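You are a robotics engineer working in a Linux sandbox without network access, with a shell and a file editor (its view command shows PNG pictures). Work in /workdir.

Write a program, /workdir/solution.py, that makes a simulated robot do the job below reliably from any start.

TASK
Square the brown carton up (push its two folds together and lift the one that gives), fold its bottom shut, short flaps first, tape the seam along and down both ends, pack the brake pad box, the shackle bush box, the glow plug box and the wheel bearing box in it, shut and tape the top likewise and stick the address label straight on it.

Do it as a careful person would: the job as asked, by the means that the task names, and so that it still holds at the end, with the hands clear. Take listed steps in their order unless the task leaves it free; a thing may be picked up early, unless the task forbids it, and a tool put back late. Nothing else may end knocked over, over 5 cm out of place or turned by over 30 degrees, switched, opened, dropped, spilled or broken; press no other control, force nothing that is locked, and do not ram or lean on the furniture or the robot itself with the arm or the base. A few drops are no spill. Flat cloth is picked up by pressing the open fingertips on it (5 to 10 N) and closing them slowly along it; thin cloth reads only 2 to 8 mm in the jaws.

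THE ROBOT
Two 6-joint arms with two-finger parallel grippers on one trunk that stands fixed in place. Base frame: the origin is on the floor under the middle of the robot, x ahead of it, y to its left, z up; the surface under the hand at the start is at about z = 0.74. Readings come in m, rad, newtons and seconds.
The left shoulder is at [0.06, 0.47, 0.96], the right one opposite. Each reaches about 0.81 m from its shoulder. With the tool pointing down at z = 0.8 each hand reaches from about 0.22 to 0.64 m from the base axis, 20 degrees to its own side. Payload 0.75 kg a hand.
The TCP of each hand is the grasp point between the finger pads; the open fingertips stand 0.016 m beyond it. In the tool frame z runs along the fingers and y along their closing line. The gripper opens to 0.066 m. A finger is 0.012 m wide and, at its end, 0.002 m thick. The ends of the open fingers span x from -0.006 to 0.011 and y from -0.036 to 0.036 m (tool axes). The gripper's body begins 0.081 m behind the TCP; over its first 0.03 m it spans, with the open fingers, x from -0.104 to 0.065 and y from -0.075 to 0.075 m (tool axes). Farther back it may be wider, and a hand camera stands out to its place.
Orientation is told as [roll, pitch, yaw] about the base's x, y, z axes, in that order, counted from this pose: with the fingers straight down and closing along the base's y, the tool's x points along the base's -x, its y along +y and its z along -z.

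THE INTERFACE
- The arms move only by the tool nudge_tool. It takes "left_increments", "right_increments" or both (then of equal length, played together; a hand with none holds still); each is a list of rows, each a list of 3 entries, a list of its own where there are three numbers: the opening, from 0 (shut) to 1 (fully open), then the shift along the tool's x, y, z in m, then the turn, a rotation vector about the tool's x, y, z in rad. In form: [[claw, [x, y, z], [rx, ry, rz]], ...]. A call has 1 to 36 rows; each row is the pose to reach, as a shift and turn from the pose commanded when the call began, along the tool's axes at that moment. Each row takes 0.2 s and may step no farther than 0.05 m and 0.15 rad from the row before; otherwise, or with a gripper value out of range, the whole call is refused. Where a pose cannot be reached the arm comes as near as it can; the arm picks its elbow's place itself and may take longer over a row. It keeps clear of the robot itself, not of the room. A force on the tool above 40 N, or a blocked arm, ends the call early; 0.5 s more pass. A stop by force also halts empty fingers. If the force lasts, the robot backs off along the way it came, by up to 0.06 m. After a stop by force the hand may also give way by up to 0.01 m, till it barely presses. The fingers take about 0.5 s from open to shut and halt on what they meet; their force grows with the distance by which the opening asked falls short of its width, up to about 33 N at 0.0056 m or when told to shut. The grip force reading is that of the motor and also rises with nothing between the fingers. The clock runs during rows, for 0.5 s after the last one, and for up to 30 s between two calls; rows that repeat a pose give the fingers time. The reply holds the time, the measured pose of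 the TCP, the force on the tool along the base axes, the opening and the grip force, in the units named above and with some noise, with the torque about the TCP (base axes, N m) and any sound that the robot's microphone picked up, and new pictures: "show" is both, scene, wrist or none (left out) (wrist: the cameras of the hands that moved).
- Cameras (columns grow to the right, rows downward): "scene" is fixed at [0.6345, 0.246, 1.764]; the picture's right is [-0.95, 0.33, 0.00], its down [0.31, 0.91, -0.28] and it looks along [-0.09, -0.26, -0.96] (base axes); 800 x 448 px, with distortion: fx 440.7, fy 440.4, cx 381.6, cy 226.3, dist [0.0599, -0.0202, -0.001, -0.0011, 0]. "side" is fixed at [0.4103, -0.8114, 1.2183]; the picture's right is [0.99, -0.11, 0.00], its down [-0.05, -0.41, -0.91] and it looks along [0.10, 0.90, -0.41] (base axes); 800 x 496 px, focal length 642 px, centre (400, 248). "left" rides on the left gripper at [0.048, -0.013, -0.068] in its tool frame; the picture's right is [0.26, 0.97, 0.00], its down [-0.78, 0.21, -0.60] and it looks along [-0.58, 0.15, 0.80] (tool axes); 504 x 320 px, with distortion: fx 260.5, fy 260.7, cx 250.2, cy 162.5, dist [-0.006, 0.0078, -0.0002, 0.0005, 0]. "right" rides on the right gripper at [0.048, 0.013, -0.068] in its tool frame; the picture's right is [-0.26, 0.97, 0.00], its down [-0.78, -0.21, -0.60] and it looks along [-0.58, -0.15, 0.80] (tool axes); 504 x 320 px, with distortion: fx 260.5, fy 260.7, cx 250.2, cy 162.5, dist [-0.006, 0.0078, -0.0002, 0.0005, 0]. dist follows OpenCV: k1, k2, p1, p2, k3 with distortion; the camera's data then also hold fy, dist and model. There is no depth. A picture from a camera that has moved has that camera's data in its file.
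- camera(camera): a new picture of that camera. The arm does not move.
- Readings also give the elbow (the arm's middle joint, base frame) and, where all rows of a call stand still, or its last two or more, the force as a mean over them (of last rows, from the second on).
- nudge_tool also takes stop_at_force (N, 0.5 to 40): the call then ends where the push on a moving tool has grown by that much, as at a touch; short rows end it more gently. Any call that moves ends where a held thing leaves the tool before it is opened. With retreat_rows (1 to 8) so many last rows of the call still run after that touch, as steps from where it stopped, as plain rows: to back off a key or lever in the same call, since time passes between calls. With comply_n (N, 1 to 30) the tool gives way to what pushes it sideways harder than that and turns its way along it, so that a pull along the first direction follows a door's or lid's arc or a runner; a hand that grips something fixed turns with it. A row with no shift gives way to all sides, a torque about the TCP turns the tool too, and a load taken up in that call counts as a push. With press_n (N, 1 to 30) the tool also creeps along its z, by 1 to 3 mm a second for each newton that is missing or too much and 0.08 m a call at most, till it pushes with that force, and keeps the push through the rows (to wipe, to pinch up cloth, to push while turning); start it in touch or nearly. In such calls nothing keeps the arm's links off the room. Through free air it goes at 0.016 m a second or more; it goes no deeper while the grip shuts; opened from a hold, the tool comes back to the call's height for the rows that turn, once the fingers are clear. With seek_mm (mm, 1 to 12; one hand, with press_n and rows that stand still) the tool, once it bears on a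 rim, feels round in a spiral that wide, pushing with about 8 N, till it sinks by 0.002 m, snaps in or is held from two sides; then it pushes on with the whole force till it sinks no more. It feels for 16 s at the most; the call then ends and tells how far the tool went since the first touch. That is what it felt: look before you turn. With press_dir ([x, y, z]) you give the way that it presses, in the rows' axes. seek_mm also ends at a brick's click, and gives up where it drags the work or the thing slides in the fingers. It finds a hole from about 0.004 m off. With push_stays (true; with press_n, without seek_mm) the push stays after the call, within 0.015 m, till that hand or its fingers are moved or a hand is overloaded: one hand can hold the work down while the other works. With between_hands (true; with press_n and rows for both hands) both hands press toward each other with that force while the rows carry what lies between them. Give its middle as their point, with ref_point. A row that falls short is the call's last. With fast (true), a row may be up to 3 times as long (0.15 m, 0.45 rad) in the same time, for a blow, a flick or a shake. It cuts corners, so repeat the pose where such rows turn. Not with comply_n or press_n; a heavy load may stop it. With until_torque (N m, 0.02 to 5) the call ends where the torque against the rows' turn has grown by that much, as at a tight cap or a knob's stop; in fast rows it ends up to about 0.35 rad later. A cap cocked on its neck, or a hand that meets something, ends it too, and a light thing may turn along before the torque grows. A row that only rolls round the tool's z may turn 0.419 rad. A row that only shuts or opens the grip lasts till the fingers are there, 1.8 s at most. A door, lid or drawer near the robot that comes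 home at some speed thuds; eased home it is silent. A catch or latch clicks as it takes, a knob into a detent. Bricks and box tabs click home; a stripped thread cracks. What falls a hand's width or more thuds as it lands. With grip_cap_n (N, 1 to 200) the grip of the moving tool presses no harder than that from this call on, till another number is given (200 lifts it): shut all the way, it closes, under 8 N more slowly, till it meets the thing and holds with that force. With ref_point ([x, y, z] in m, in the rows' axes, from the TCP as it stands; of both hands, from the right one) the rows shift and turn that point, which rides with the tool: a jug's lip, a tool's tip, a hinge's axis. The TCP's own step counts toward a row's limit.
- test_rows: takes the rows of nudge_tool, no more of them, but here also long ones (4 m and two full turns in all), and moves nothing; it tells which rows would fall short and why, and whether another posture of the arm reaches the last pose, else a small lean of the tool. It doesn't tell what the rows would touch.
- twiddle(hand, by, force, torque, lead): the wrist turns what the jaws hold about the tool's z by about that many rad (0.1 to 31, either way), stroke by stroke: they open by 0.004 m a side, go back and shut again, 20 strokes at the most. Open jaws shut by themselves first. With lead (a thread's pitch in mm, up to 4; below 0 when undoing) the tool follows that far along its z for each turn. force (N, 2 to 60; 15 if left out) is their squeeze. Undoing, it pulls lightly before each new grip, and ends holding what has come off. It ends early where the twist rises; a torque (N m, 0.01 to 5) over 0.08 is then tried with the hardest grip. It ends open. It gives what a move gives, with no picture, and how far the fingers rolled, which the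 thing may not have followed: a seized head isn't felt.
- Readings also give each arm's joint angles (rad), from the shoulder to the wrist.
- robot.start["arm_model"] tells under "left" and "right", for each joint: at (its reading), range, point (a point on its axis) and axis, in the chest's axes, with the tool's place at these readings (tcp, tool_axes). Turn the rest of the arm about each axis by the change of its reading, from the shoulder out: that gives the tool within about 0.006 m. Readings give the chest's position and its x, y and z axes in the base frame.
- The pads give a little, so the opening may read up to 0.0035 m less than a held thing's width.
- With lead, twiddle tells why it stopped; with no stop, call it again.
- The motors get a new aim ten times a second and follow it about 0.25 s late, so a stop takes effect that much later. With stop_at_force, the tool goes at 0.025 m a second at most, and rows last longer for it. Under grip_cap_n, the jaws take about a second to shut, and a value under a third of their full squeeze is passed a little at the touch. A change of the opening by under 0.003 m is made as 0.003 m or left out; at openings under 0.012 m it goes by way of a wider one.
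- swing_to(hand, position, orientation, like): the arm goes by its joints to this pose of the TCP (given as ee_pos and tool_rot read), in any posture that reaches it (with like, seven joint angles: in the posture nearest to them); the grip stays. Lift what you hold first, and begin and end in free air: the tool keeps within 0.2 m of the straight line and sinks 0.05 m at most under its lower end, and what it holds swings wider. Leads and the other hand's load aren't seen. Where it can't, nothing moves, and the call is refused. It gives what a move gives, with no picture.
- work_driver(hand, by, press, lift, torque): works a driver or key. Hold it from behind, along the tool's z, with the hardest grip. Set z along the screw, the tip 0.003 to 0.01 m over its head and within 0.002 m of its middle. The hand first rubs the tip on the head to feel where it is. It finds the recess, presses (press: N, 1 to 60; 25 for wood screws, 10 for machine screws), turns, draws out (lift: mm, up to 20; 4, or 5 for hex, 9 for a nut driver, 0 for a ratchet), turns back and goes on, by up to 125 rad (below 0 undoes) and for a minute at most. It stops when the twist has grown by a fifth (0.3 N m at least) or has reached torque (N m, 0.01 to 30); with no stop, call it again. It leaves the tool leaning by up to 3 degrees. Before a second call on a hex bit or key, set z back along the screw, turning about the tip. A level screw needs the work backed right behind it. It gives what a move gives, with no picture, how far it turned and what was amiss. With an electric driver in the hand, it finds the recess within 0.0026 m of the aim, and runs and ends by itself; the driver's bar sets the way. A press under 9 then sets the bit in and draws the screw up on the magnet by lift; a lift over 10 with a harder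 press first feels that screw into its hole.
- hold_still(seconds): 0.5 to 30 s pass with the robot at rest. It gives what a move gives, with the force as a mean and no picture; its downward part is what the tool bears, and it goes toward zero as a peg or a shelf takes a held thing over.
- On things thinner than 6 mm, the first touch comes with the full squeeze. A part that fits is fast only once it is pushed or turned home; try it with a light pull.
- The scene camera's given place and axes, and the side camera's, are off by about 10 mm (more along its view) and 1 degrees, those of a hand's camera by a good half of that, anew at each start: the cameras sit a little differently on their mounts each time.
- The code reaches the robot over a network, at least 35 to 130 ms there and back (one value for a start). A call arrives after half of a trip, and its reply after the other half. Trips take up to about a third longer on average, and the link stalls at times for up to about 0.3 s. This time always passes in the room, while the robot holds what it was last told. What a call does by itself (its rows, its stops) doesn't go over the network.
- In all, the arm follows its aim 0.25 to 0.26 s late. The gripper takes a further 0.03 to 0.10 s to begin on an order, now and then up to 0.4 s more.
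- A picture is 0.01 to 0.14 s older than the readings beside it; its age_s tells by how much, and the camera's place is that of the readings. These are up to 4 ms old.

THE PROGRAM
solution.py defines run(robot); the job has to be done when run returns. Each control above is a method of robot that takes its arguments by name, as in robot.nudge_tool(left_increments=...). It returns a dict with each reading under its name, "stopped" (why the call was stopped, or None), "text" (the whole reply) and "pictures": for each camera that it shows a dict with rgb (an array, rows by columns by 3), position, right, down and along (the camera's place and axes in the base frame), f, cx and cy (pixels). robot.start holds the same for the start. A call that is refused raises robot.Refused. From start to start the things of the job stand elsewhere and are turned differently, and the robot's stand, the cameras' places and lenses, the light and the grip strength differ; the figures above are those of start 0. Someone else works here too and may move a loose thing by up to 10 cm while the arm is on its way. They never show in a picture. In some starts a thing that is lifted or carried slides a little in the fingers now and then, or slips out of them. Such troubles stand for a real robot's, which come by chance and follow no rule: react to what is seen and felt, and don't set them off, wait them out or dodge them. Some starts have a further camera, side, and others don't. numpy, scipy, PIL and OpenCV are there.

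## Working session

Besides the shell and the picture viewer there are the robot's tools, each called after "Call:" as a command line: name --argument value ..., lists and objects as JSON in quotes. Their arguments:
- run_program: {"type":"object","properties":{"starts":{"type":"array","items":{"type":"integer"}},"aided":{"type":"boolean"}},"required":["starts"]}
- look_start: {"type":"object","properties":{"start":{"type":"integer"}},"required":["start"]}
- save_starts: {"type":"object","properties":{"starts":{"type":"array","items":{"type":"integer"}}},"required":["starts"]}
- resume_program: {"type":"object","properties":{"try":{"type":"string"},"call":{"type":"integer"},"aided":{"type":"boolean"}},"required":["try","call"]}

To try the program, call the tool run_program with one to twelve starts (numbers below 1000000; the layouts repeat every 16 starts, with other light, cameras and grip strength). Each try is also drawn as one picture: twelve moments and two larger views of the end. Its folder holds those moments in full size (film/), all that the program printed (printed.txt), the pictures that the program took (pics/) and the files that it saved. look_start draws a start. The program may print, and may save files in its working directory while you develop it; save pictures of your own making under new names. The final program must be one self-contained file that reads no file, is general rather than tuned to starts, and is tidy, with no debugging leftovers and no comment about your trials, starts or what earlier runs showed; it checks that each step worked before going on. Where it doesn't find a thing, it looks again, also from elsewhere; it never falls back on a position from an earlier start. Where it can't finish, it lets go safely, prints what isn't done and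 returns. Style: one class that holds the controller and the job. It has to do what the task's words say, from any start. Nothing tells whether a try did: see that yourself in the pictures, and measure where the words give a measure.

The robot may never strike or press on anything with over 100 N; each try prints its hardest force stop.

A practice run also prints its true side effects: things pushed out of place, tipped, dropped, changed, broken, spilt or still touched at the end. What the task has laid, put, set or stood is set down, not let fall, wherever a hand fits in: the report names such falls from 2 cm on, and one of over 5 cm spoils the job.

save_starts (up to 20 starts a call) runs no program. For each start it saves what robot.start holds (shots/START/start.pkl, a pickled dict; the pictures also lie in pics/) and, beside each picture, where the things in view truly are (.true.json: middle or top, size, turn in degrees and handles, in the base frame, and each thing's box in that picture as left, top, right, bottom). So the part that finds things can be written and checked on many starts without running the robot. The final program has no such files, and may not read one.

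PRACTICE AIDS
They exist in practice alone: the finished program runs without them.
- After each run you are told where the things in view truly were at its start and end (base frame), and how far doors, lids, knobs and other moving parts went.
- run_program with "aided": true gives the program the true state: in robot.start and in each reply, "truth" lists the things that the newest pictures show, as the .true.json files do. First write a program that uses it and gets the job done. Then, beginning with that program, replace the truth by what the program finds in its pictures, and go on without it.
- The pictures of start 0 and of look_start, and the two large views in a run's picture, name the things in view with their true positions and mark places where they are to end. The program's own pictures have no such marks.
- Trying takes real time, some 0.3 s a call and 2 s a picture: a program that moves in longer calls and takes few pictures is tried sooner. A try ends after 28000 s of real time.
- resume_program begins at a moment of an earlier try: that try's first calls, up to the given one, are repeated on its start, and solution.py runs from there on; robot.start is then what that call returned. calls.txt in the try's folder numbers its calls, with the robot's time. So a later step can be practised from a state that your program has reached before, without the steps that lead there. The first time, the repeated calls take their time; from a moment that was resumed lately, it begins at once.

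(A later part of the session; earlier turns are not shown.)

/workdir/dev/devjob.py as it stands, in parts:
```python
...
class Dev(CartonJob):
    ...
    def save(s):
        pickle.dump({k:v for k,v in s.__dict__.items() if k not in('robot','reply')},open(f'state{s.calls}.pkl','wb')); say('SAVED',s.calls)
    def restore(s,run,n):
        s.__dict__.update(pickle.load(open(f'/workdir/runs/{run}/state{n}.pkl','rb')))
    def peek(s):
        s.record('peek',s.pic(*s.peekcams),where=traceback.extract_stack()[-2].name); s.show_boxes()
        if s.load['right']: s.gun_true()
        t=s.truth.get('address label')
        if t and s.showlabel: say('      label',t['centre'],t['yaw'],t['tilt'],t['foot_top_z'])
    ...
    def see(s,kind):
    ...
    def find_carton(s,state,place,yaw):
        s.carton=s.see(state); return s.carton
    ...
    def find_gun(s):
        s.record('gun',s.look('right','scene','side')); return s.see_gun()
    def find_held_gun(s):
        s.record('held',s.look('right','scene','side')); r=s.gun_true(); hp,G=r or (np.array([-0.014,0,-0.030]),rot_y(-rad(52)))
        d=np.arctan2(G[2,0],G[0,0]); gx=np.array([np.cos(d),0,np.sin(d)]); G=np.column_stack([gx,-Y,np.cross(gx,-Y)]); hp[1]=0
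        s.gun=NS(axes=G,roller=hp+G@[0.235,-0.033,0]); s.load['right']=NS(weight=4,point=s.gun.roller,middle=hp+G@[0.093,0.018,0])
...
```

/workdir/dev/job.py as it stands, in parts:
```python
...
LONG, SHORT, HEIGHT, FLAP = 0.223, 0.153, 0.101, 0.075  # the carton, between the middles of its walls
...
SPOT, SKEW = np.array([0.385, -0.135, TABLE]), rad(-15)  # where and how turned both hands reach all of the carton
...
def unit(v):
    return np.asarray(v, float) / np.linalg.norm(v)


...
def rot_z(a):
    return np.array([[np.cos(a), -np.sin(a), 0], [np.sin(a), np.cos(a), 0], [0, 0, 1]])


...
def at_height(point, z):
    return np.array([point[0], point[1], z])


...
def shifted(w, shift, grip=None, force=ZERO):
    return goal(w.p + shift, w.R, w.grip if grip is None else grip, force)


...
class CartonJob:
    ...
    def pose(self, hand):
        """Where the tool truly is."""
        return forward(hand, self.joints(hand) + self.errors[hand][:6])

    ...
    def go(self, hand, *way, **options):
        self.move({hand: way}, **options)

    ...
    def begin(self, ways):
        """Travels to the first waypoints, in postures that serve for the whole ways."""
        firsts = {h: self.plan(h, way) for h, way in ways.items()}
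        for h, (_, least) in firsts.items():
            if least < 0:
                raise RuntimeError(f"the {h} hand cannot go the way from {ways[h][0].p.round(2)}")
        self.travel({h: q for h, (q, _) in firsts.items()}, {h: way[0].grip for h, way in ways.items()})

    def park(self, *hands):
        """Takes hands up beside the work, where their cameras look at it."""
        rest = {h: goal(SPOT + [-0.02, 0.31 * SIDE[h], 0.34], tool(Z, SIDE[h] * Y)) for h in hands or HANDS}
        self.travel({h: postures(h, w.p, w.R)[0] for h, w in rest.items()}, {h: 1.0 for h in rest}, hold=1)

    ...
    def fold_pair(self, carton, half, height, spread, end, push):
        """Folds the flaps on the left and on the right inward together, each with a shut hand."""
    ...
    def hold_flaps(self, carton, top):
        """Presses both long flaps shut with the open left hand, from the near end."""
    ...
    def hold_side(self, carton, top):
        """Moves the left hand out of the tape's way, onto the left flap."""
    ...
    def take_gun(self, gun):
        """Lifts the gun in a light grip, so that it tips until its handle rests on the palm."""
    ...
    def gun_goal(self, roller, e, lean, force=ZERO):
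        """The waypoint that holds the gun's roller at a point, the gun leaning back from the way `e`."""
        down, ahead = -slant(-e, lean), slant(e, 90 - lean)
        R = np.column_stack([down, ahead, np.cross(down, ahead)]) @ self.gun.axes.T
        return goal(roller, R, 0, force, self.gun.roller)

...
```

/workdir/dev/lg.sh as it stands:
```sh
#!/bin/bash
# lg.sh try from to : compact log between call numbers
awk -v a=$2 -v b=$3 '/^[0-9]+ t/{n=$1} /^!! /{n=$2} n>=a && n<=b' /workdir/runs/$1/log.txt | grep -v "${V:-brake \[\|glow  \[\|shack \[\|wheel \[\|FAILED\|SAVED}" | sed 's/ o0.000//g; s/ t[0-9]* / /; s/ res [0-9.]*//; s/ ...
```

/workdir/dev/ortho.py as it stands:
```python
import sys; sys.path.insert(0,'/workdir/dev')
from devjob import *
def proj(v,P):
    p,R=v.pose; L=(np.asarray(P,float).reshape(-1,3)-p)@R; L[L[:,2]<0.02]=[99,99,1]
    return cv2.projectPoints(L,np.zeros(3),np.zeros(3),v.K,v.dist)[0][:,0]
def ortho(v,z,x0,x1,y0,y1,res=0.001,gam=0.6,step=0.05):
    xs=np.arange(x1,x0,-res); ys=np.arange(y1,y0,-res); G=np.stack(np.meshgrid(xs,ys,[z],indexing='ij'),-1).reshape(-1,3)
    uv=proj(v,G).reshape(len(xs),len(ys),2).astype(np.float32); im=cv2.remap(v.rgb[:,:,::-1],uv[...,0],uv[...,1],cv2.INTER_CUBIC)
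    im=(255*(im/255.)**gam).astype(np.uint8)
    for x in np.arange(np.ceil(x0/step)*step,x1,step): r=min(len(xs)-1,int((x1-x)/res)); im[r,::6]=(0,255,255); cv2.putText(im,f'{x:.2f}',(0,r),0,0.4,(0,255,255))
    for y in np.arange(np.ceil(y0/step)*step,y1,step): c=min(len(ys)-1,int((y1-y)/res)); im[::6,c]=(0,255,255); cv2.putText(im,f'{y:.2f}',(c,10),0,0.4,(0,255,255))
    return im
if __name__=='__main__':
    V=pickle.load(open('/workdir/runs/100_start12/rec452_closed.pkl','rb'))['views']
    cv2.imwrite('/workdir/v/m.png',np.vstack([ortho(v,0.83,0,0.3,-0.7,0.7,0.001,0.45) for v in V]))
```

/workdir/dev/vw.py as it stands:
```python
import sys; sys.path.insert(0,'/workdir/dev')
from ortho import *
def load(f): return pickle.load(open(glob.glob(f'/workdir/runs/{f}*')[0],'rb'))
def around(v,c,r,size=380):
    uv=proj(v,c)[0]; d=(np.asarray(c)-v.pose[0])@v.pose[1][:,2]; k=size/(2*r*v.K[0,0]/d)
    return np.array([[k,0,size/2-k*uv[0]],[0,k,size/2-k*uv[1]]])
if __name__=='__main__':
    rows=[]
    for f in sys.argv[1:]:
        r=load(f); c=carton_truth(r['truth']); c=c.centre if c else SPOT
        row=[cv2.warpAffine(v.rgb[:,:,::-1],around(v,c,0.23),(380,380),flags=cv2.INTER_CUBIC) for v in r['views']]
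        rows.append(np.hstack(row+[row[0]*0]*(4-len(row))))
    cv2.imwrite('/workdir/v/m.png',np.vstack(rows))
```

View /workdir/v/m.png

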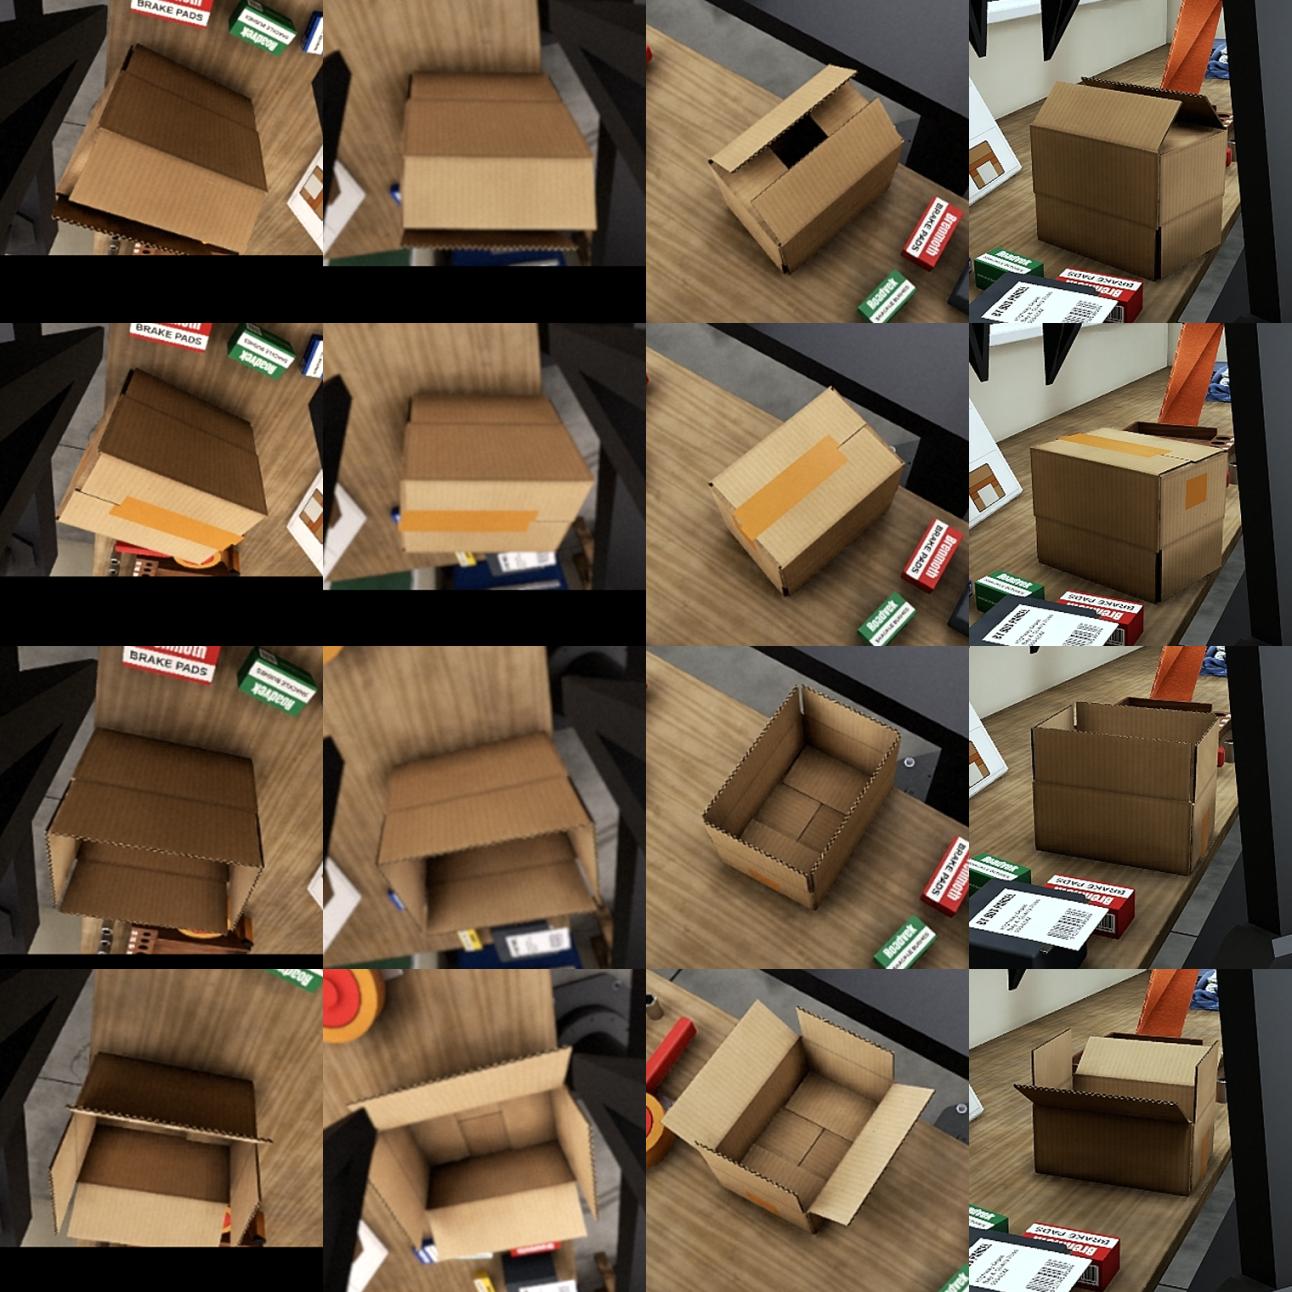

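```bash
cd /workdir; W=200 bash dev/lg.sh 118_start9 150 200 | sed 's/long.*shear/shear/'; python3 - <<'EOF'
import sys; sys.path.insert(0,'/workdir/dev')
from vw import *
ims=[]
for n in (175,183,185,187,189,191,193,195):
    r=load(f'118_start9/rec{n}'); v=r['views'][0]; ims.append(cv2.warpAffine(v.rgb[:,:,::-1],around(v,[0.33,-0.135,0.94],0.17),(380,380),flags=cv2.INTER_CUBIC))
cv2.imwrite('v/m.png',np.vstack([np.hstack(ims[:4]),np.hstack(ims[4:])]))
EOF
```

```text
150 hold_flaps l:[.354,-.133,.932] e[0,-3,4] F[2,-6,24] o.066
155 take_gun r:[.407,-.5,.849] e[0,0,0] F[0,0,2] o.050
156 take_gun r:[.405,-.5,.769] e[-2,0,0] F[2,-1,3] o.050
157 take_gun r:[.403,-.501,.767] e[-4,0,-2] F[0,1,6] o.022
158 take_gun r:[.517,-.498,.963] e[-2,-2,-4] F[0,-1,-8] o.022
159 take_gun r:[.516,-.498,.964] e[-3,-2,-2] F[0,1,-8] o.022
160 take_gun r:[.421,-.506,1.094] e[1,0,-2] F[0,1,-8] o.022
 roller [ .546 -.532 .925] gz [.82 .12 .56] lean 34 in tool [.123 .038 .168] d 55.5 gx.y .015 hp [-.01 .002 -.025]
165 run_tape r:[.371,-.38,1.141] e[0,0,0] F[5,0,-1] o.022
166 run_tape r:[.561,-.187,1.081] e[-1,-1,-1] F[-12,-4,-10] o.022
 carton [ .378 -.138 .866] shear 87.5 bb=90 fb=90 lb=90 rb=91 ft=2
 roller [ .502 -.187 .872] gz [-.28 -.96 .01] lean -6 in tool [.134 .037 .167] d 55.2 gx.y .013 hp [ .001 .001 -.026]
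168 run_tape r:[.541,-.175,1.078] e[-7,8,-3] F[18,2,0] o.023
 carton [ .377 -.138 .866] shear 87.5 bb=90 fb=90 lb=90 rb=91 ft=2
 roller [ .497 -.174 .864] gz [-.34 -.94 . ] lean -2 in tool [.134 .015 .172] d 55.7 gx.y -.091 hp [ .001 .004 -.024]
170 run_tape r:[.505,-.159,1.148] e[-10,14,-1] F[12,5,1] o.022 heard: rip
 carton [ .377 -.138 .866] shear 87.5 bb=90 fb=90 lb=90 rb=91 ft=2
 roller [ .472 -.167 .931] gz [-.24 -.97 -. ] lean 2 in tool [.138 .035 .167] d 54.9 gx.y -.000 hp [ .002 .002 -.025]
172 run_tape r:[.441,-.15,1.148] e[-4,2,7] F[6,2,11] o.022 heard: rip
 carton [ .377 -.138 .866] shear 87.5 bb=90 fb=90 lb=90 rb=91 ft=2
 roller [ .446 -.163 .93 ] gz [-.31 -.95 -.02] lean 12 in tool [.133 .037 .169] d 55.3 gx.y .008 hp [ . .002 -.024]
174 run_tape r:[.413,-.142,1.148] e[-1,1,6] F[5,0,13] o.022 heard: rip
 carton [ .377 -.138 .866] shear 87.5 bb=90 fb=90 lb=90 rb=91 ft=2
 roller [ .425 -.16 .93 ] gz [-.3 -.95 . ] lean 14 in tool [.137 .034 .167] d 54.3 gx.y -.004 hp [-. .002 -.024]
176 hold_side l:[.336,-.122,.961] e[1,2,-2] F[2,-9,-1] o.066 heard: rip
177 hold_side l:[.365,-.026,.963] e[2,2,0] F[3,-8,0]
179 hold_side l:[.405,-.045,.958] e[0,1,-2] F[-8,7,1]
180 hold_side l:[.398,-.068,.931] e[0,-1,4] F[4,-3,23]
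182 run_tape r:[.15,-.065,1.098] e[-3,0,-5] F[3,-5,1] o.023
 carton [ .378 -.136 .866] shear 87.5 bb=90 fb=90 lb=90 rb=91 bt=2
 roller [ .27 -.123 .929] gz [-.33 -.94 .02] lean 48 in tool [.137 .015 .165] d 53.4 gx.y -.095 hp [-.004 .005 -.025]
184 run_tape r:[.093,-.048,1.09] e[-2,1,0] F[3,-5,-6] o.022 heard: snap
 carton [ .378 -.136 .866] shear 87.5 bb=90 fb=90 lb=90 rb=91 bt=2
 roller [ .219 -.097 .922] gz [-.28 -.96 . ] lean 48 in tool [.13 .04 .168] d 55.4 gx.y .027 hp [-.003 .001 -.025]
186 run_tape r:[.119,-.054,1.041] e[9,-1,1] F[-7,7,-4] o.023 heard: rip
 carton [ .378 -.136 .866] shear 87.5 bb=90 fb=90 lb=90 rb=91 bt=2
 roller [ .251 -.11 .878] gz [-.31 -.95 . ] lean 50 in tool [.129 .059 .164] d 54.8 gx.y .123 hp [-.002 -.002 -.024]
188 run_tape r:[.12,-.055,1.019] e[9,-2,-1] F[-5,2,0] o.023 heard: rip
 carton [ .378 -.136 .866] shear 87.5 bb=90 fb=90 lb=90 rb=91 bt=2
 roller [ .249 -.115 .857] gz [-.33 -.94 .02] lean 50 in tool [.132 .06 .161] d 53.8 gx.y .124 hp [-.003 -.002 -.024]
190 run_tape r:[.157,-.065,1.05] e[9,-1,-4] F[-4,1,-9] o.023 heard: snap
 carton [ .378 -.137 .866] shear 87.5 bb=90 fb=90 lb=90 rb=91 bt=2
 roller [ .247 -.115 .859] gz [-.31 -.95 .04] lean 37 in tool [.132 .061 .161] d 53.9 gx.y .128 hp [-.002 -.002 -.024]
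192 run_tape r:[.185,-.073,1.072] e[5,0,1] F[-7,2,-6] o.023
 carton [ .378 -.137 .866] shear 87.5 bb=90 fb=90 lb=90 rb=91 bt=2
 roller [ .244 -.109 .865] gz [-.3 -.95 .02] lean 27 in tool [.131 .063 .162] d 54.2 gx.y .135 hp [-.002 -.002 -.024]
194 run_tape r:[.164,-.068,1.156] e[-1,1,-1] F[-1,0,-7] o.023
 carton [ .378 -.137 .866] shear 87.5 bb=90 fb=90 lb=90 rb=91 bt=2
 roller [ .184 -.09 .94 ] gz [-.28 -.96 .02] lean 15 in tool [.13 .06 .164] d 54.9 gx.y .124 hp [-.001 -.002 -.023]
197 put_gun_back r:[.42,-.504,1.096] e[0,2,0] F[-6,1,-7] o.022
198 put_gun_back r:[.518,-.496,.967] e[-1,0,1] F[-8,1,-6] o.022
199 put_gun_back r:[.523,-.495,.931] e[4,1,5] F[1,-1,4] o.022
200 put_gun_back r:[.406,-.5,.768] e[-1,1,-1] F[0,0,3] o.022
```

View /workdir/v/m.png

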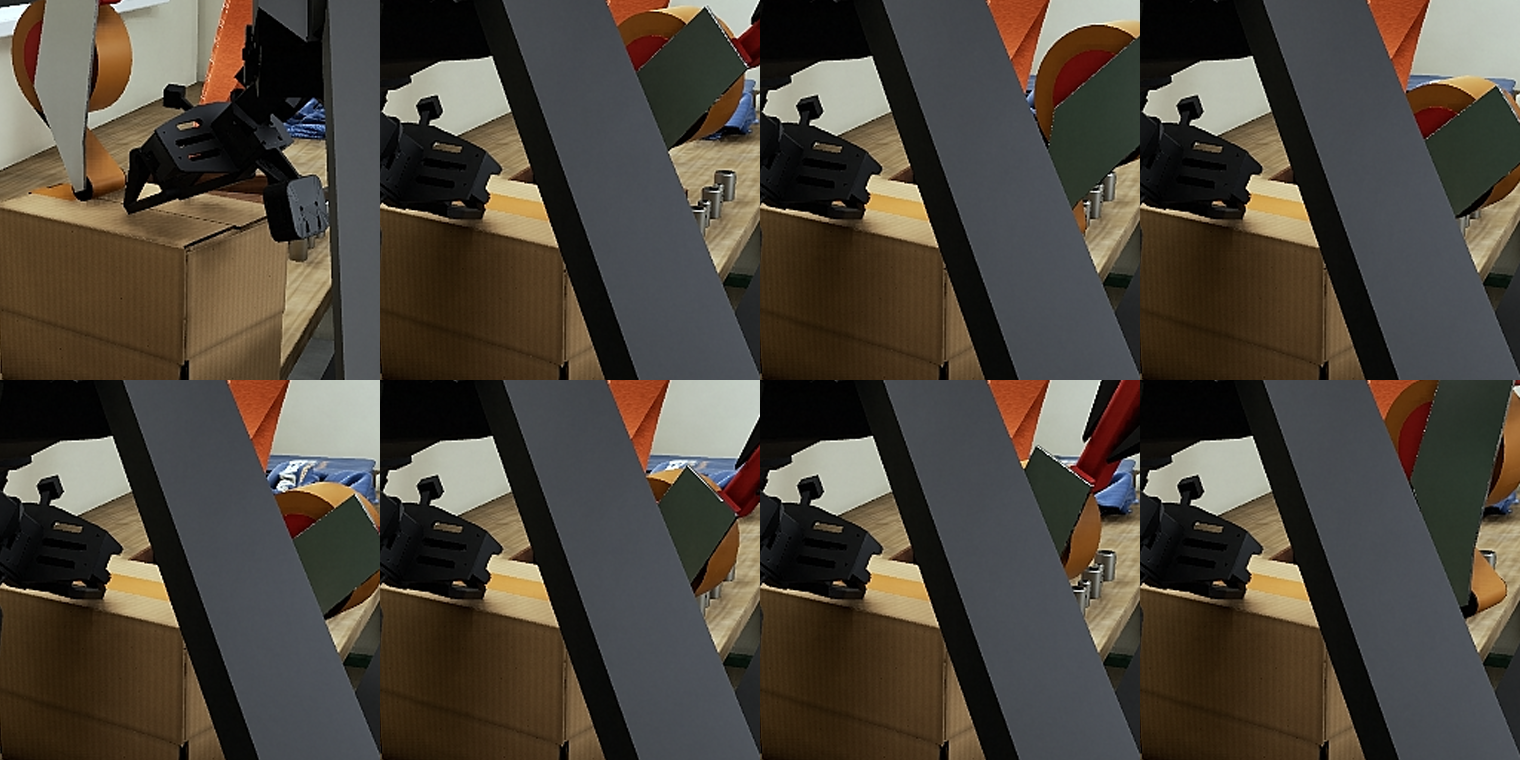

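```bash
cd /workdir; grep -l "snap" runs/*/log.txt runs/*/printed.txt 2>/dev/null; for r in 087 088 089 090 098 099 100; do f=$(ls runs/${r}_*/log.txt); grep -q snap $f && { echo $f; grep -B7 -A0 "snap" $f | grep -v carton | cut -c1-150 | sed 's/\([^0-9]\)0\./\1./g'; }; done | tail -40; cat runs/118_start9/calls.txt | sed -n 178,190p
```

```text
runs/078_start12/log.txt
runs/087_start12/log.txt
runs/088_start12/log.txt
runs/089_start12/log.txt
runs/097_start12/log.txt
runs/098_start12/log.txt
runs/099_start12/log.txt
runs/100_start12/log.txt
runs/101_start12/log.txt
runs/118_start9/log.txt
448 t873 park l:[.365,.173,1.084] e[0,-2,4] F[3,-3,0] o.066 r:[.365,-.444,1.081] e[0,1,1] F[-1,0,-3] o.066
SAVED 452
heard: ripheard: rip, ripheard: ripheard: ripheard: rip, rip, rip, rip, rip, ripheard: ripheard: snap
runs/099_start12/log.txt
      brake [.374, -.128, .765] 77 t6 glow  [.403, -.133, .819] 79 t3 wheel [.402, -.137, .796] 77 t3
     roller [ .247 -.091  .857] gz [-.23 -.97  .  ] lean 49 in tool [.14  .034 .148] d 50.1 gx.y .012 hp [-.01  -.001 -.032]
430 t837 run_tape r:[.152,-.054,.969] e[1,2,-1] F[-8,6,-4] o.022 heard: rip
      brake [.374, -.128, .765] 77 t6 glow  [.403, -.133, .819] 79 t3 wheel [.402, -.137, .796] 77 t3
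     roller [ .276 -.098  .81 ] gz [-.22 -.98  .02] lean 48 in tool [.137 .049 .147] d 50.7 gx.y .086 hp [-.01  -.004 -.032]
432 t839 run_tape r:[.153,-.058,.948] e[3,-2,0] F[-6,2,2] o.023 heard: rip, snap, rip
      brake [.374, -.128, .765] 77 t6 glow  [.403, -.133, .819] 79 t3 wheel [.402, -.137, .796] 77 t3
     roller [ .275 -.102  .786] gz [-.23 -.97  .02] lean 47 in tool [.137 .052 .147] d 50.7 gx.y .104 hp [-.009 -.005 -.031]
SAVED 433
434 t841 run_tape r:[.181,-.064,.968] e[4,-1,-2] F[-7,5,-6] o.023 heard: snap
--
443 t862 put_gun_back r:[.41,-.404,.769] e[-1,-2,0] F[0,-2,7] o.022
444 t864 put_gun_back r:[.409,-.401,.767] e[-2,1,-2] F[0,-1,2] o.049
445 t865 put_gun_back r:[.412,-.399,.886] e[1,3,-3] F[0,0,-4] o.049
446 t867 run l:[.425,-.02,.917] e[2,-2,1] F[8,-6,-2] o.000
448 t873 park l:[.365,.173,1.083] e[0,-2,3] F[2,-1,-2] o.066 r:[.365,-.444,1.08] e[0,1,0] F[0,1,-4] o.066
SAVED 452
heard: rip, rip, rip, rip, rip, ripheard: ripheard: rip, snap, ripheard: snap
runs/100_start12/log.txt
     roller [ .293 -.113  .855] gz [-.28 -.96  .  ] lean 46 in tool [.142 .02  .149] d 49.7 gx.y -.066 hp [-.011  .003 -.032]
428 t834 run_tape r:[.121,-.048,1.015] e[-3,2,0] F[2,-5,-4] o.022
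     roller [ .248 -.091  .858] gz [-.23 -.97 -.  ] lean 49 in tool [.14  .034 .148] d 50.2 gx.y .011 hp [-.01  -.001 -.032]
430 t837 run_tape r:[.134,-.051,.961] e[-1,1,0] F[-10,4,-4] o.022 heard: rip
     roller [ .277 -.1    .82 ] gz [-.23 -.97  .02] lean 56 in tool [.139 .043 .146] d 49.8 gx.y .059 hp [-.011 -.003 -.032]
432 t839 run_tape r:[.136,-.053,.932] e[0,-1,-1] F[-8,1,1] o.022 heard: rip, snap, rip
     roller [ .275 -.102  .788] gz [-.23 -.97  .02] lean 54 in tool [.139 .048 .145] d 49.8 gx.y .083 hp [-.011 -.004 -.032]
SAVED 433
434 t842 run_tape r:[.179,-.064,.968] e[2,-1,-2] F[-8,5,-6] o.023 heard: snap
--
443 t863 put_gun_back r:[.409,-.403,.768] e[-2,-1,-1] F[2,-2,7] o.022
444 t865 put_gun_back r:[.409,-.402,.767] e[-2,0,-2] F[2,-1,2] o.049
445 t866 put_gun_back r:[.412,-.401,.886] e[1,1,-3] F[0,1,-4] o.049
446 t868 run l:[.425,-.02,.917] e[2,-2,1] F[7,-5,-2] o.000
448 t874 park l:[.364,.173,1.082] e[-1,-2,2] F[1,0,-1] o.066 r:[.365,-.444,1.081] e[0,1,1] F[0,1,-3] o.066
SAVED 452
heard: rip, rip, rip, rip, rip, ripheard: ripheard: rip, snap, ripheard: snap
178 323.1 s nudge_tool
179 326.8 s nudge_tool
180 329.2 s nudge_tool
181 337.0 s nudge_tool
182 337.7 s nudge_tool
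183 337.8 s camera
184 340.2 s nudge_tool
185 340.3 s camera
186 343.1 s nudge_tool
187 343.1 s camera
188 344.5 s nudge_tool
189 344.6 s camera
190 346.8 s nudge_toolls: cannot access 'runs/090_*/log.txt': No such file or directory
```

```bash
cd /workdir; python3 - <<'EOF'
import sys; sys.path.insert(0,'/workdir/dev')
from vw import *
r=load('118_start9/rec209'); ims=[]
for v in r['views']:
    if v.name in('scene','side'): ims.append(cv2.warpAffine(v.rgb[:,:,::-1],around(v,[0.31,-0.125,0.90],0.10,600),(600,600),flags=cv2.INTER_CUBIC))
cv2.imwrite('v/m.png',np.hstack(ims))
EOF
```

```text
(no output)
```

View /workdir/v/m.png

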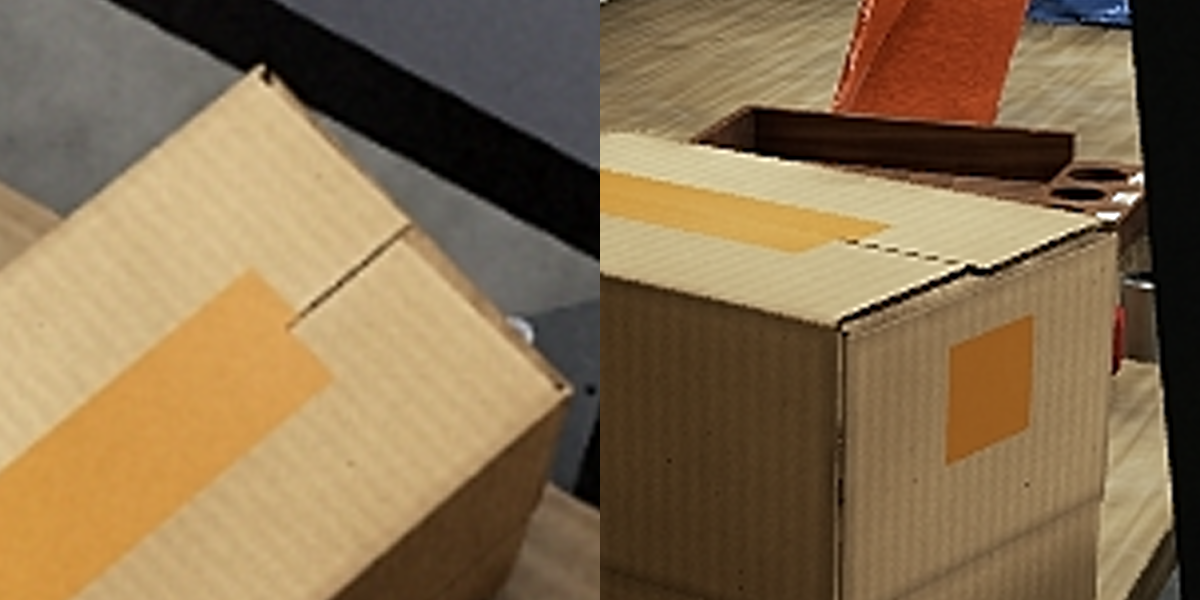

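```bash
cd /workdir; cat > dev/roll.py <<'EOF'
import sys,re; sys.path.insert(0,'/workdir/dev')
import numpy as np,glob
c=None
for l in open(glob.glob(f'/workdir/runs/{sys.argv[1]}*/log.txt')[0]):
    A=[np.array(x.split(),float) for x in re.findall(r'\[([-0-9. ]+)\]',l)]
    if l.startswith('     carton') and abs(A[2][2])>0.9: c=A[0]; e=A[1]*np.sign(A[1][0])
    elif l.startswith('     roller') and c is not None:
        n=np.array([-e[1],e[0],0]); d=A[0]-c; print(f'   along {d@e*1e3:.0f} lat {d@n*1e3:.0f} z {A[0][2]:.3f} yaw {np.degrees(A[1]@e):.0f} roll {np.degrees(A[1][2]):.0f}',re.search('lean \S+',l)[0],l[l.index('in tool'):].strip().replace('0.','.'))
    elif 'run_tape' in l or 'tape' in l and l[0].isdigit(): print(l.split()[0],re.search(r' e\[.*',l)[0].replace(' o0.022','').replace(' o0.023',''),end='')
EOF
python3 dev/roll.py 118_start9 2>/dev/null; python3 dev/roll.py 100_start12 2>/dev/null; python3 - <<'EOF'
import sys; sys.path.insert(0,'/workdir/dev')
from vw import *
r=load('118_start9/rec183'); print(r['truth']['red tape gun']); print([k for k in r['truth']])
EOF
```

```text
   along 273 lat -331 z 0.925 yaw 43 roll 32 lean 34 in tool [.123 .038 .168] d 55.5 gx.y .015 hp [-.01   .002 -.025]
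165  e[0,0,0] F[5,0,-1]166  e[-1,-1,-1] F[-12,-4,-10]   along 133 lat -11 z 0.872 yaw 1 roll 1 lean -6 in tool [.134 .037 .167] d 55.2 gx.y .013 hp [ .001  .001 -.026]
168  e[-7,8,-3] F[18,2,0]   along 126 lat 0 z 0.864 yaw -3 roll 0 lean -2 in tool [.134 .015 .172] d 55.7 gx.y -.091 hp [ .001  .004 -.024]
170  e[-10,14,-1] F[12,5,1] heard: rip   along 100 lat -0 z 0.931 yaw 3 roll -0 lean 2 in tool [.138 .035 .167] d 54.9 gx.y -.000 hp [ .002  .002 -.025]
172  e[-4,2,7] F[6,2,11] heard: rip   along 73 lat -4 z 0.930 yaw -1 roll -1 lean 12 in tool [.133 .037 .169] d 55.3 gx.y .008 hp [ .     .002 -.024]
174  e[-1,1,6] F[5,0,13] heard: rip   along 52 lat -7 z 0.930 yaw -1 roll 0 lean 14 in tool [.137 .034 .167] d 54.3 gx.y -.004 hp [-.     .002 -.024]
182  e[-3,0,-5] F[3,-5,1]   along -107 lat -18 z 0.929 yaw -3 roll 1 lean 48 in tool [.137 .015 .165] d 53.4 gx.y -.095 hp [-.004  .005 -.025]
184  e[-2,1,0] F[3,-5,-6] heard: snap   along -164 lat -7 z 0.922 yaw -0 roll 0 lean 48 in tool [.13  .04  .168] d 55.4 gx.y .027 hp [-.003  .001 -.025]
186  e[9,-1,1] F[-7,7,-4] heard: rip   along -129 lat -11 z 0.878 yaw -2 roll 0 lean 50 in tool [.129 .059 .164] d 54.8 gx.y .123 hp [-.002 -.002 -.024]
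188  e[9,-2,-1] F[-5,2,0] heard: rip   along -130 lat -16 z 0.857 yaw -3 roll 1 lean 50 in tool [.132 .06  .161] d 53.8 gx.y .124 hp [-.003 -.002 -.024]
190  e[9,-1,-4] F[-4,1,-9] heard: snap   along -132 lat -17 z 0.859 yaw -1 roll 2 lean 37 in tool [.132 .061 .161] d 53.9 gx.y .128 hp [-.002 -.002 -.024]
192  e[5,0,1] F[-7,2,-6]   along -137 lat -12 z 0.865 yaw -1 roll 1 lean 27 in tool [.131 .063 .162] d 54.2 gx.y .135 hp [-.002 -.002 -.024]
194  e[-1,1,-1] F[-1,0,-7]   along -200 lat -11 z 0.940 yaw 1 roll 1 lean 15 in tool [.13  .06  .164] d 54.9 gx.y .124 hp [-.001 -.002 -.023]
203  e[-1,1,-3] F[7,-7,-1] o0.000426  e[-2,-3,-7] F[2,-4,4]   along -109 lat -10 z 0.855 yaw -2 roll 0 lean 46 in tool [.142 .02  .149] d 49.7 gx.y -.066 hp [-.011  .003 -.032]
428  e[-3,2,0] F[2,-5,-4]   along -158 lat 0 z 0.858 yaw 1 roll -0 lean 49 in tool [.14  .034 .148] d 5.2 gx.y .011 hp [-.01  -.001 -.032]
430  e[-1,1,0] F[-10,4,-4] heard: rip   along -127 lat -2 z 0.820 yaw 1 roll 1 lean 56 in tool [.139 .043 .146] d 49.8 gx.y .059 hp [-.011 -.003 -.032]
432  e[0,-1,-1] F[-8,1,1] heard: rip, snap, rip   along -129 lat -4 z 0.788 yaw 1 roll 1 lean 54 in tool [.139 .048 .145] d 49.8 gx.y .083 hp [-.011 -.004 -.032]
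434  e[2,-1,-2] F[-8,5,-6] heard: snap   along -129 lat -6 z 0.788 yaw 1 roll 2 lean 38 in tool [.14  .051 .144] d 49.6 gx.y .092 hp [-.01  -.003 -.032]
436  e[1,1,1] F[-7,2,-5]   along -135 lat -4 z 0.792 yaw 1 roll 1 lean 27 in tool [.137 .058 .144] d 5.1 gx.y .126 hp [-.01  -.005 -.032]
438  e[-1,1,-1] F[-1,1,-8]   along -193 lat -6 z 0.873 yaw 1 roll 1 lean 16 in tool [.14  .056 .144] d 49.7 gx.y .117 hp [-.009 -.005 -.031]
{'name': 'red tape gun', 'centre': [0.205, -0.098, 1.062], 'size': [0.307, 0.125, 0.058], 'yaw': -20.0, 'tilt': 89, 'foot_top_z': [0.913, 1.212], 'handles': [[0.128, -0.07, 1.112]]}
['brown carton', 'brake pad box', 'brown carton inside', 'shackle bush box', 'glow plug box', 'wheel bearing box', 'address label', 'brown carton back bottom flap', 'brown carton back wall', 'red tape gun', 'brown carton left bottom flap', 'brown carton right bottom flap', 'brown carton front bottom flap', 'brown carton left wall', 'brown carton right wall', 'brown carton back top flap']
```

```bash
cd /workdir; python3 - <<'EOF'
import sys; sys.path.insert(0,'/workdir/dev')
from vw import *
ims=[]
for f in('118_start9/rec038','115_start0/rec038','118_start11/rec038'):
    r=load(f); t=r['known']['red tape gun']; hp=np.array(t['handles'][0]); A=rot_z(rad(t['yaw'])); nose=hp+A@[0.21,-0.03,0.02]
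    def good(v):
        uv=proj(v,nose)[0]; d=unit(nose-v.pose[0]); return (20<uv[0]<v.rgb.shape[1]-20 and 20<uv[1]<v.rgb.shape[0]-20 and v.rgb[int(uv[1])-8:int(uv[1])+8,int(uv[0])-8:int(uv[0])+8].mean()>40)*(-d[2])**3*v.K[0,0]/np.linalg.norm(nose-v.pose[0])
    for v in sorted(r['views'],key=good)[-2:]:
        gx,gy=np.meshgrid(np.arange(0.06,0.28,0.0005),np.arange(0.09,-0.09,-0.0005)); P=hp+np.stack([gx,gy,0*gx+0.022],-1).reshape(-1,3)@A.T
        uv=proj(v,P).reshape(*gx.shape,2).astype(np.float32); im=cv2.remap(v.rgb[:,:,::-1],uv[...,0],uv[...,1],cv2.INTER_CUBIC); im=(255*(im/255.)**0.6).astype(np.uint8)
        px=lambda x,y:(int((x-0.06)/0.0005),int((0.09-y)/0.0005)); cv2.circle(im,px(0.235,-0.033),24,(0,255,0)); cv2.circle(im,px(0.126,0.026),106,(0,255,0))
        for x in np.arange(0.08,0.28,0.02):
            for y in np.arange(-0.08,0.09,0.02): cv2.circle(im,px(x,y),1,(255,255,0))
        cv2.putText(im,v.name,(3,14),0,0.5,(0,255,255)); ims.append(im)
cv2.imwrite('v/m.png',np.vstack([np.hstack(ims[0::2]),np.hstack(ims[1::2])]))
EOF
```

```text
(no output)
```

View /workdir/v/m.png

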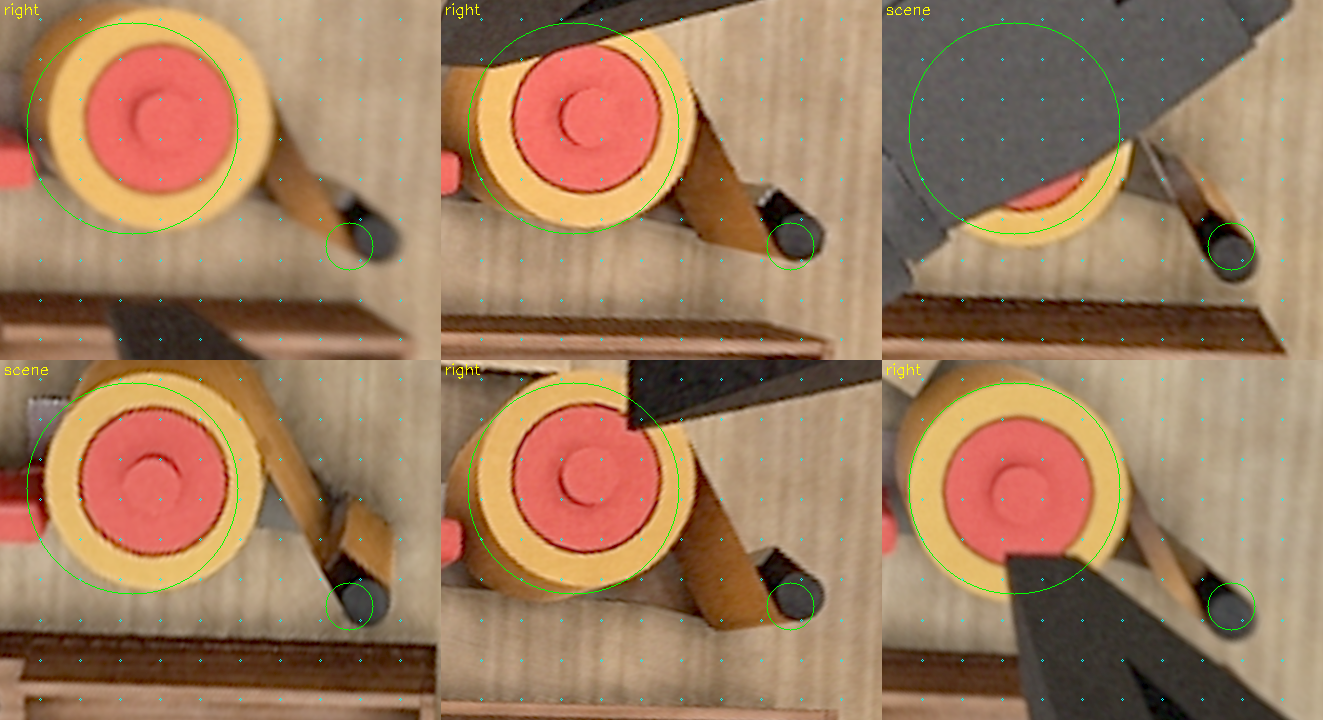

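```bash
cd /workdir; ls runs/118_start9/state*; cat > solution.py <<'EOF'
import sys; sys.path.insert(0,'/workdir/dev')
from devjob import *
def run(robot):
    j=Dev(robot); j.restore('118_start9',132); j.showcams=(); self=j
    j.reply=robot.start; hinge=0.9165; state='upturned'
    self.fold_pair(self.find_carton(state, self.spot, SKEW), SHORT / 2, hinge, 0, 90, 6)
    self.park()
    carton = self.find_carton(state, self.spot, SKEW); top=hinge+0.002
    self.hold_flaps(carton, top)
    self.gun_rest = self.find_gun()
    self.take_gun(self.gun_rest)
    self.find_held_gun()
    e, n, _ = rot_z(carton.yaw).T
    end = LONG / 2 + 0.0135
    def at(along, height, lean, pull=0, down=0, aside=0):
        roller = at_height(carton.centre, top + 0.012 + height) + along * e + aside * n
        return self.gun_goal(roller, e, lean, -pull * e - down * Z)
    def do(*stages, step=0.008,peek=True):
        self.go("right", *[at(*stage) for stage in stages], step=step, turn=0.06, hold=1)
        if peek: self.peek()
    approach = [at(end - 0.04, 0.0, 15, aside=-0.24), at(end + 0.02, -0.04, 2, aside=-0.13), at(end + 0.015, -0.054, -5)]
    self.begin({"right": approach + [at(0, 0, 16), at(-end, -0.058, 50)]})
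    self.go("right", *approach, step=0.02, turn=0.08, hold=1)
    self.find_held_gun(); j.save()
    do((end, -0.054, -5, 8))
    do((end, -0.035, -3, 8, -1), (end, -0.012, 0, 7, -2), (end - 0.002, 0.008, 4, 4, -2),peek=False)
    do((end - 0.02, 0.014, 8, 2, 0), (end - 0.04, 0.008, 12, 2, 1), (end - 0.045, 0, 12, 2, 10),peek=False)
    do((end - 0.07, 0, 14, 2, 10))
    self.hold_side(carton, top); j.save()
    a=0.052; last=(0,14)
    for lat,lean,f in ((-0.019,16,10),(0,16,10),(0.016,16,10),(0,16,2),(0,45,10),(-0.012,16,10)):
        do((a,0.008,last[1],0,0,last[0]),(a,0.008,lean,0,0,lat),(a,0,lean,0,f,lat)); a-=0.026
        do((a,0,lean,2,f,lat)); last=lat,lean
    do((a,0.04,20))
    self.go("left", shifted(self.aim["left"], 0.06 * Z + 0.04 * Y)); j.park('left'); j.showcams=('scene','side'); j.see('upturned')
EOF
```

```text
runs/118_start9/state132.pkl
runs/118_start9/state205.pkl
runs/118_start9/state253.pkl
runs/118_start9/state38.pkl
runs/118_start9/state84.pkl
```

Call:
resume_program --try "118_start9" --call 132 --aided true

```text
start 9: the program ran to its end; ended at 369 s after 81 calls; force stops 0; side effects: tape gun is still touched; picture: runs/122_start9/film.png
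truly, at the start (base frame, m): brown carton middle [0.392, -0.118, 0.742], turned -92.0 degrees; brake pad box middle [0.341, 0.061, 0.759], turned 0.0 degrees; brown carton inside top [0.348, -0.117, 0.818], turned -92.0 degrees; shackle bush box middle [0.467, 0.051, 0.76], turned 166.0 degrees; glow plug box middle [0.479, 0.233, 0.752], turned 91.0 degrees; wheel bearing box middle [0.565, 0.058, 0.751], turned -85.0 degrees; address label middle [0.334, 0.188, 0.815], turned -89.0 degrees; label feeder middle [0.36, 0.188, 0.777], turned -89.0 degrees; brown carton left bottom flap middle [0.308, -0.081, 0.748], turned to 0.0 degrees (shut 90.0, open 0.0); brown carton front bottom flap middle [0.304, -0.116, 0.742], turned to 0.0 degrees (shut 90.0, open 0.0); brown carton left wall middle [0.393, -0.083, 0.748], turned to 2.0 degrees (shut 90.0, open 0.0); brown carton back bottom flap middle [0.299, -0.266, 0.751], turned to 0.0 degrees (shut 90.0, open 0.0); brown carton back wall middle [0.388, -0.268, 0.751], turned to 178.0 degrees (shut 90.0, open 0.0); brown carton left top flap middle [0.478, -0.086, 0.748], turned to 0.0 degrees (shut 90.0, open 0.0); brown carton front top flap middle [0.481, -0.121, 0.742], turned to 0.0 degrees (shut 90.0, open 0.0); brown carton back top flap middle [0.477, -0.271, 0.751], turned to 0.0 degrees (shut 90.0, open 0.0)
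truly, at the end (base frame, m): brown carton middle [0.353, -0.209, 0.866], turned -16.0 degrees; brake pad box middle [0.341, 0.061, 0.759], turned 0.0 degrees; brown carton inside top [0.375, -0.135, 0.911], turned -16.0 degrees; shackle bush box middle [0.467, 0.051, 0.76], turned 166.0 degrees; glow plug box middle [0.479, 0.233, 0.752], turned 91.0 degrees; wheel bearing box middle [0.565, 0.058, 0.751], turned -85.0 degrees; address label middle [0.334, 0.188, 0.815], turned -89.0 degrees; red tape gun middle [0.278, -0.107, 1.12], turned -18.0 degrees; brown carton left bottom flap middle [0.307, -0.117, 0.913], turned to 90.3 degrees (shut 90.0, open 0.0); label feeder middle [0.36, 0.188, 0.777], turned -89.0 degrees; brown carton front bottom flap middle [0.364, -0.172, 0.917], turned to 90.3 degrees (shut 90.0, open 0.0); brown carton back bottom flap middle [0.392, -0.1, 0.917], turned to 90.3 degrees (shut 90.0, open 0.0); brown carton left wall middle [0.271, -0.104, 0.866], turned to 87.4 degrees (shut 90.0, open 0.0); brown carton back wall middle [0.403, -0.063, 0.866], turned to 92.6 degrees (shut 90.0, open 0.0); brown carton right bottom flap middle [0.449, -0.155, 0.913], turned to 90.9 degrees (shut 90.0, open 0.0); brown carton back top flap middle [0.403, -0.065, 0.778], turned to 2.1 degrees (shut 90.0, open 0.0)
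truly, parts that move: brown carton left bottom flap turns from 90 (shut) to 0 (open) degrees: 0 at the start, 0 to 154.5 on the way, 90.3 at the end; brown carton front bottom flap turns from 90 (shut) to 0 (open) degrees: 0 at the start, 0 to 90.3 on the way, 90.3 at the end; brown carton left wall turns from 90 (shut) to 0 (open) degrees: 2 at the start, 2 to 135 on the way, 87.4 at the end; brown carton back bottom flap turns from 90 (shut) to 0 (open) degrees: 0 at the start, -2.9 to 90.4 on the way, 90.3 at the end; brown carton back wall turns from 90 (shut) to 0 (open) degrees: 178 at the start, 45 to 178 on the way, 92.6 at the end; brown carton left top flap turns from 90 (shut) to 0 (open) degrees: 0 at the start, 0 to 0 on the way, -0 at the end; brown carton front top flap turns from 90 (shut) to 0 (open) degrees: 0 at the start, 0 to 2.6 on the way, 1.4 at the end; brown carton back top flap turns from 90 (shut) to 0 (open) degrees: 0 at the start, -0.2 to 2.6 on the way, 2.1 at the end
```

```bash
cd /workdir; python3 dev/roll.py 122 2>/dev/null | sed 's/in tool.*d / d /'; grep -n "SAVED\|!!" runs/122*/log.txt; grep " do \| run " runs/122*/log.txt | sed 's/r:.* e\[/e[/' | cut -c1-80 | tr '\n' ';'; python3 - <<'EOF'
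import sys; sys.path.insert(0,'/workdir/dev')
from vw import *
r=pickle.load(open(sorted(glob.glob('runs/122*/rec*upturned.pkl'))[-1],'rb')); ims=[]
for v in r['views']:
    if v.name in('scene','side'): ims.append(cv2.warpAffine(v.rgb[:,:,::-1],around(v,[0.378,-0.135,0.91],0.14,500),(500,500),flags=cv2.INTER_CUBIC))
cv2.imwrite('v/m.png',np.hstack(ims))
EOF
```

```text
   along 272 lat -331 z 0.925 yaw 43 roll 32 lean 34  d 55.2 gx.y .013 hp [-.01   .002 -.025]
   along 134 lat -13 z 0.872 yaw -0 roll 1 lean -6  d 54.8 gx.y .012 hp [ .     .001 -.026]
   along 125 lat 8 z 0.870 yaw -3 roll 0 lean -2  d 55.2 gx.y -.101 hp [ .001  .005 -.025]
   along 47 lat 1 z 0.931 yaw -0 roll 0 lean 13  d 54.5 gx.y .003 hp [-.     .002 -.026]
   along 48 lat -21 z 0.930 yaw -1 roll 0 lean 16  d 54.3 gx.y .007 hp [-.001  .002 -.025]
   along 14 lat -19 z 0.930 yaw -1 roll -0 lean 14  d 54.1 gx.y .018 hp [-.001  .001 -.025]
   along 22 lat -5 z 0.930 yaw -1 roll 1 lean 16  d 53.7 gx.y .008 hp [-.001  .002 -.025]
   along -11 lat -1 z 0.930 yaw -1 roll 0 lean 14  d 54.2 gx.y .011 hp [-.001  .002 -.025]
   along -5 lat 11 z 0.930 yaw -0 roll 1 lean 15  d 53.9 gx.y .023 hp [-.002  .001 -.025]
   along -34 lat 16 z 0.930 yaw -2 roll 0 lean 15  d 53.6 gx.y .010 hp [-.002  .002 -.025]
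   along -31 lat -3 z 0.931 yaw -0 roll 1 lean 15  d 53.9 gx.y .016 hp [-.002  .001 -.025]
   along -64 lat 0 z 0.930 yaw -1 roll -0 lean 14  d 54.1 gx.y .010 hp [-.001  .001 -.025]
   along -54 lat -4 z 0.929 yaw -2 roll 0 lean 47  d 53.3 gx.y -.050 hp [-.003  .004 -.025]
   along -80 lat -6 z 0.929 yaw -2 roll 0 lean 47  d 53.6 gx.y -.085 hp [-.004  .005 -.026]
   along -84 lat -13 z 0.931 yaw -2 roll 0 lean 15  d 53.9 gx.y .014 hp [-.002  .002 -.025]
   along -123 lat -15 z 0.925 yaw -1 roll 1 lean 13  d 54.1 gx.y .014 hp [-.002  .001 -.025]
   along -106 lat -4 z 0.968 yaw -1 roll 1 lean 19  d 53.8 gx.y .017 hp [-.001  .001 -.024]
22:SAVED 169
37:SAVED 180
165 t301 run e[0,0,0] F[5,-1,0] o0.022;166 t305 run e[-1,-2,-1] F[-13,-5,-10] o0.022;170 t307 run e[-6,8,-3] F[7,-2,-6] o0.023 heard: rip;172 t310 run e[-10,13,-2] F[10,5,0] o0.022 heard: rip;173 t313 run e[-4,2,1] F[7,3,10] o0.022 heard: rip;174 t315 run e[-2,2,1] F[5,3,10] o0.022 heard: rip;181 t332 run e[-2,0,0] F[4,3,8] o0.022;183 t333 run e[-2,2,1] F[5,2,8] o0.022;185 t336 run e[0,0,0] F[4,3,9] o0.022 heard: rip;187 t338 run e[-3,1,1] F[5,3,9] o0.022 heard: rip;189 t340 run e[1,-1,1] F[3,2,10] o0.022 heard: rip;191 t342 run e[-1,2,1] F[5,3,8] o0.022 heard: rip;193 t344 run e[0,2,0] F[4,5,3] o0.022;195 t346 run e[-3,3,1] F[4,5,3] o0.022 heard: rip;197 t350 run e[-3,1,-4] F[-1,1,8] o0.022 heard: rip;199 t352 run e[-5,0,-7] F[2,-6,1] o0.023 heard: rip;201 t357 run e[-1,1,1] F[1,2,9] o0.022;203 t358 run e[-7,2,-5] F[2,2,5] o0.022 heard: rip;205 t360 run e[2,0,-1] F[-2,-6,-9] o0.022;207 t362 run l:[0.397,-0.028,0.985] e[-1,0,-3] F[6,-7,-1] o0.000;
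```

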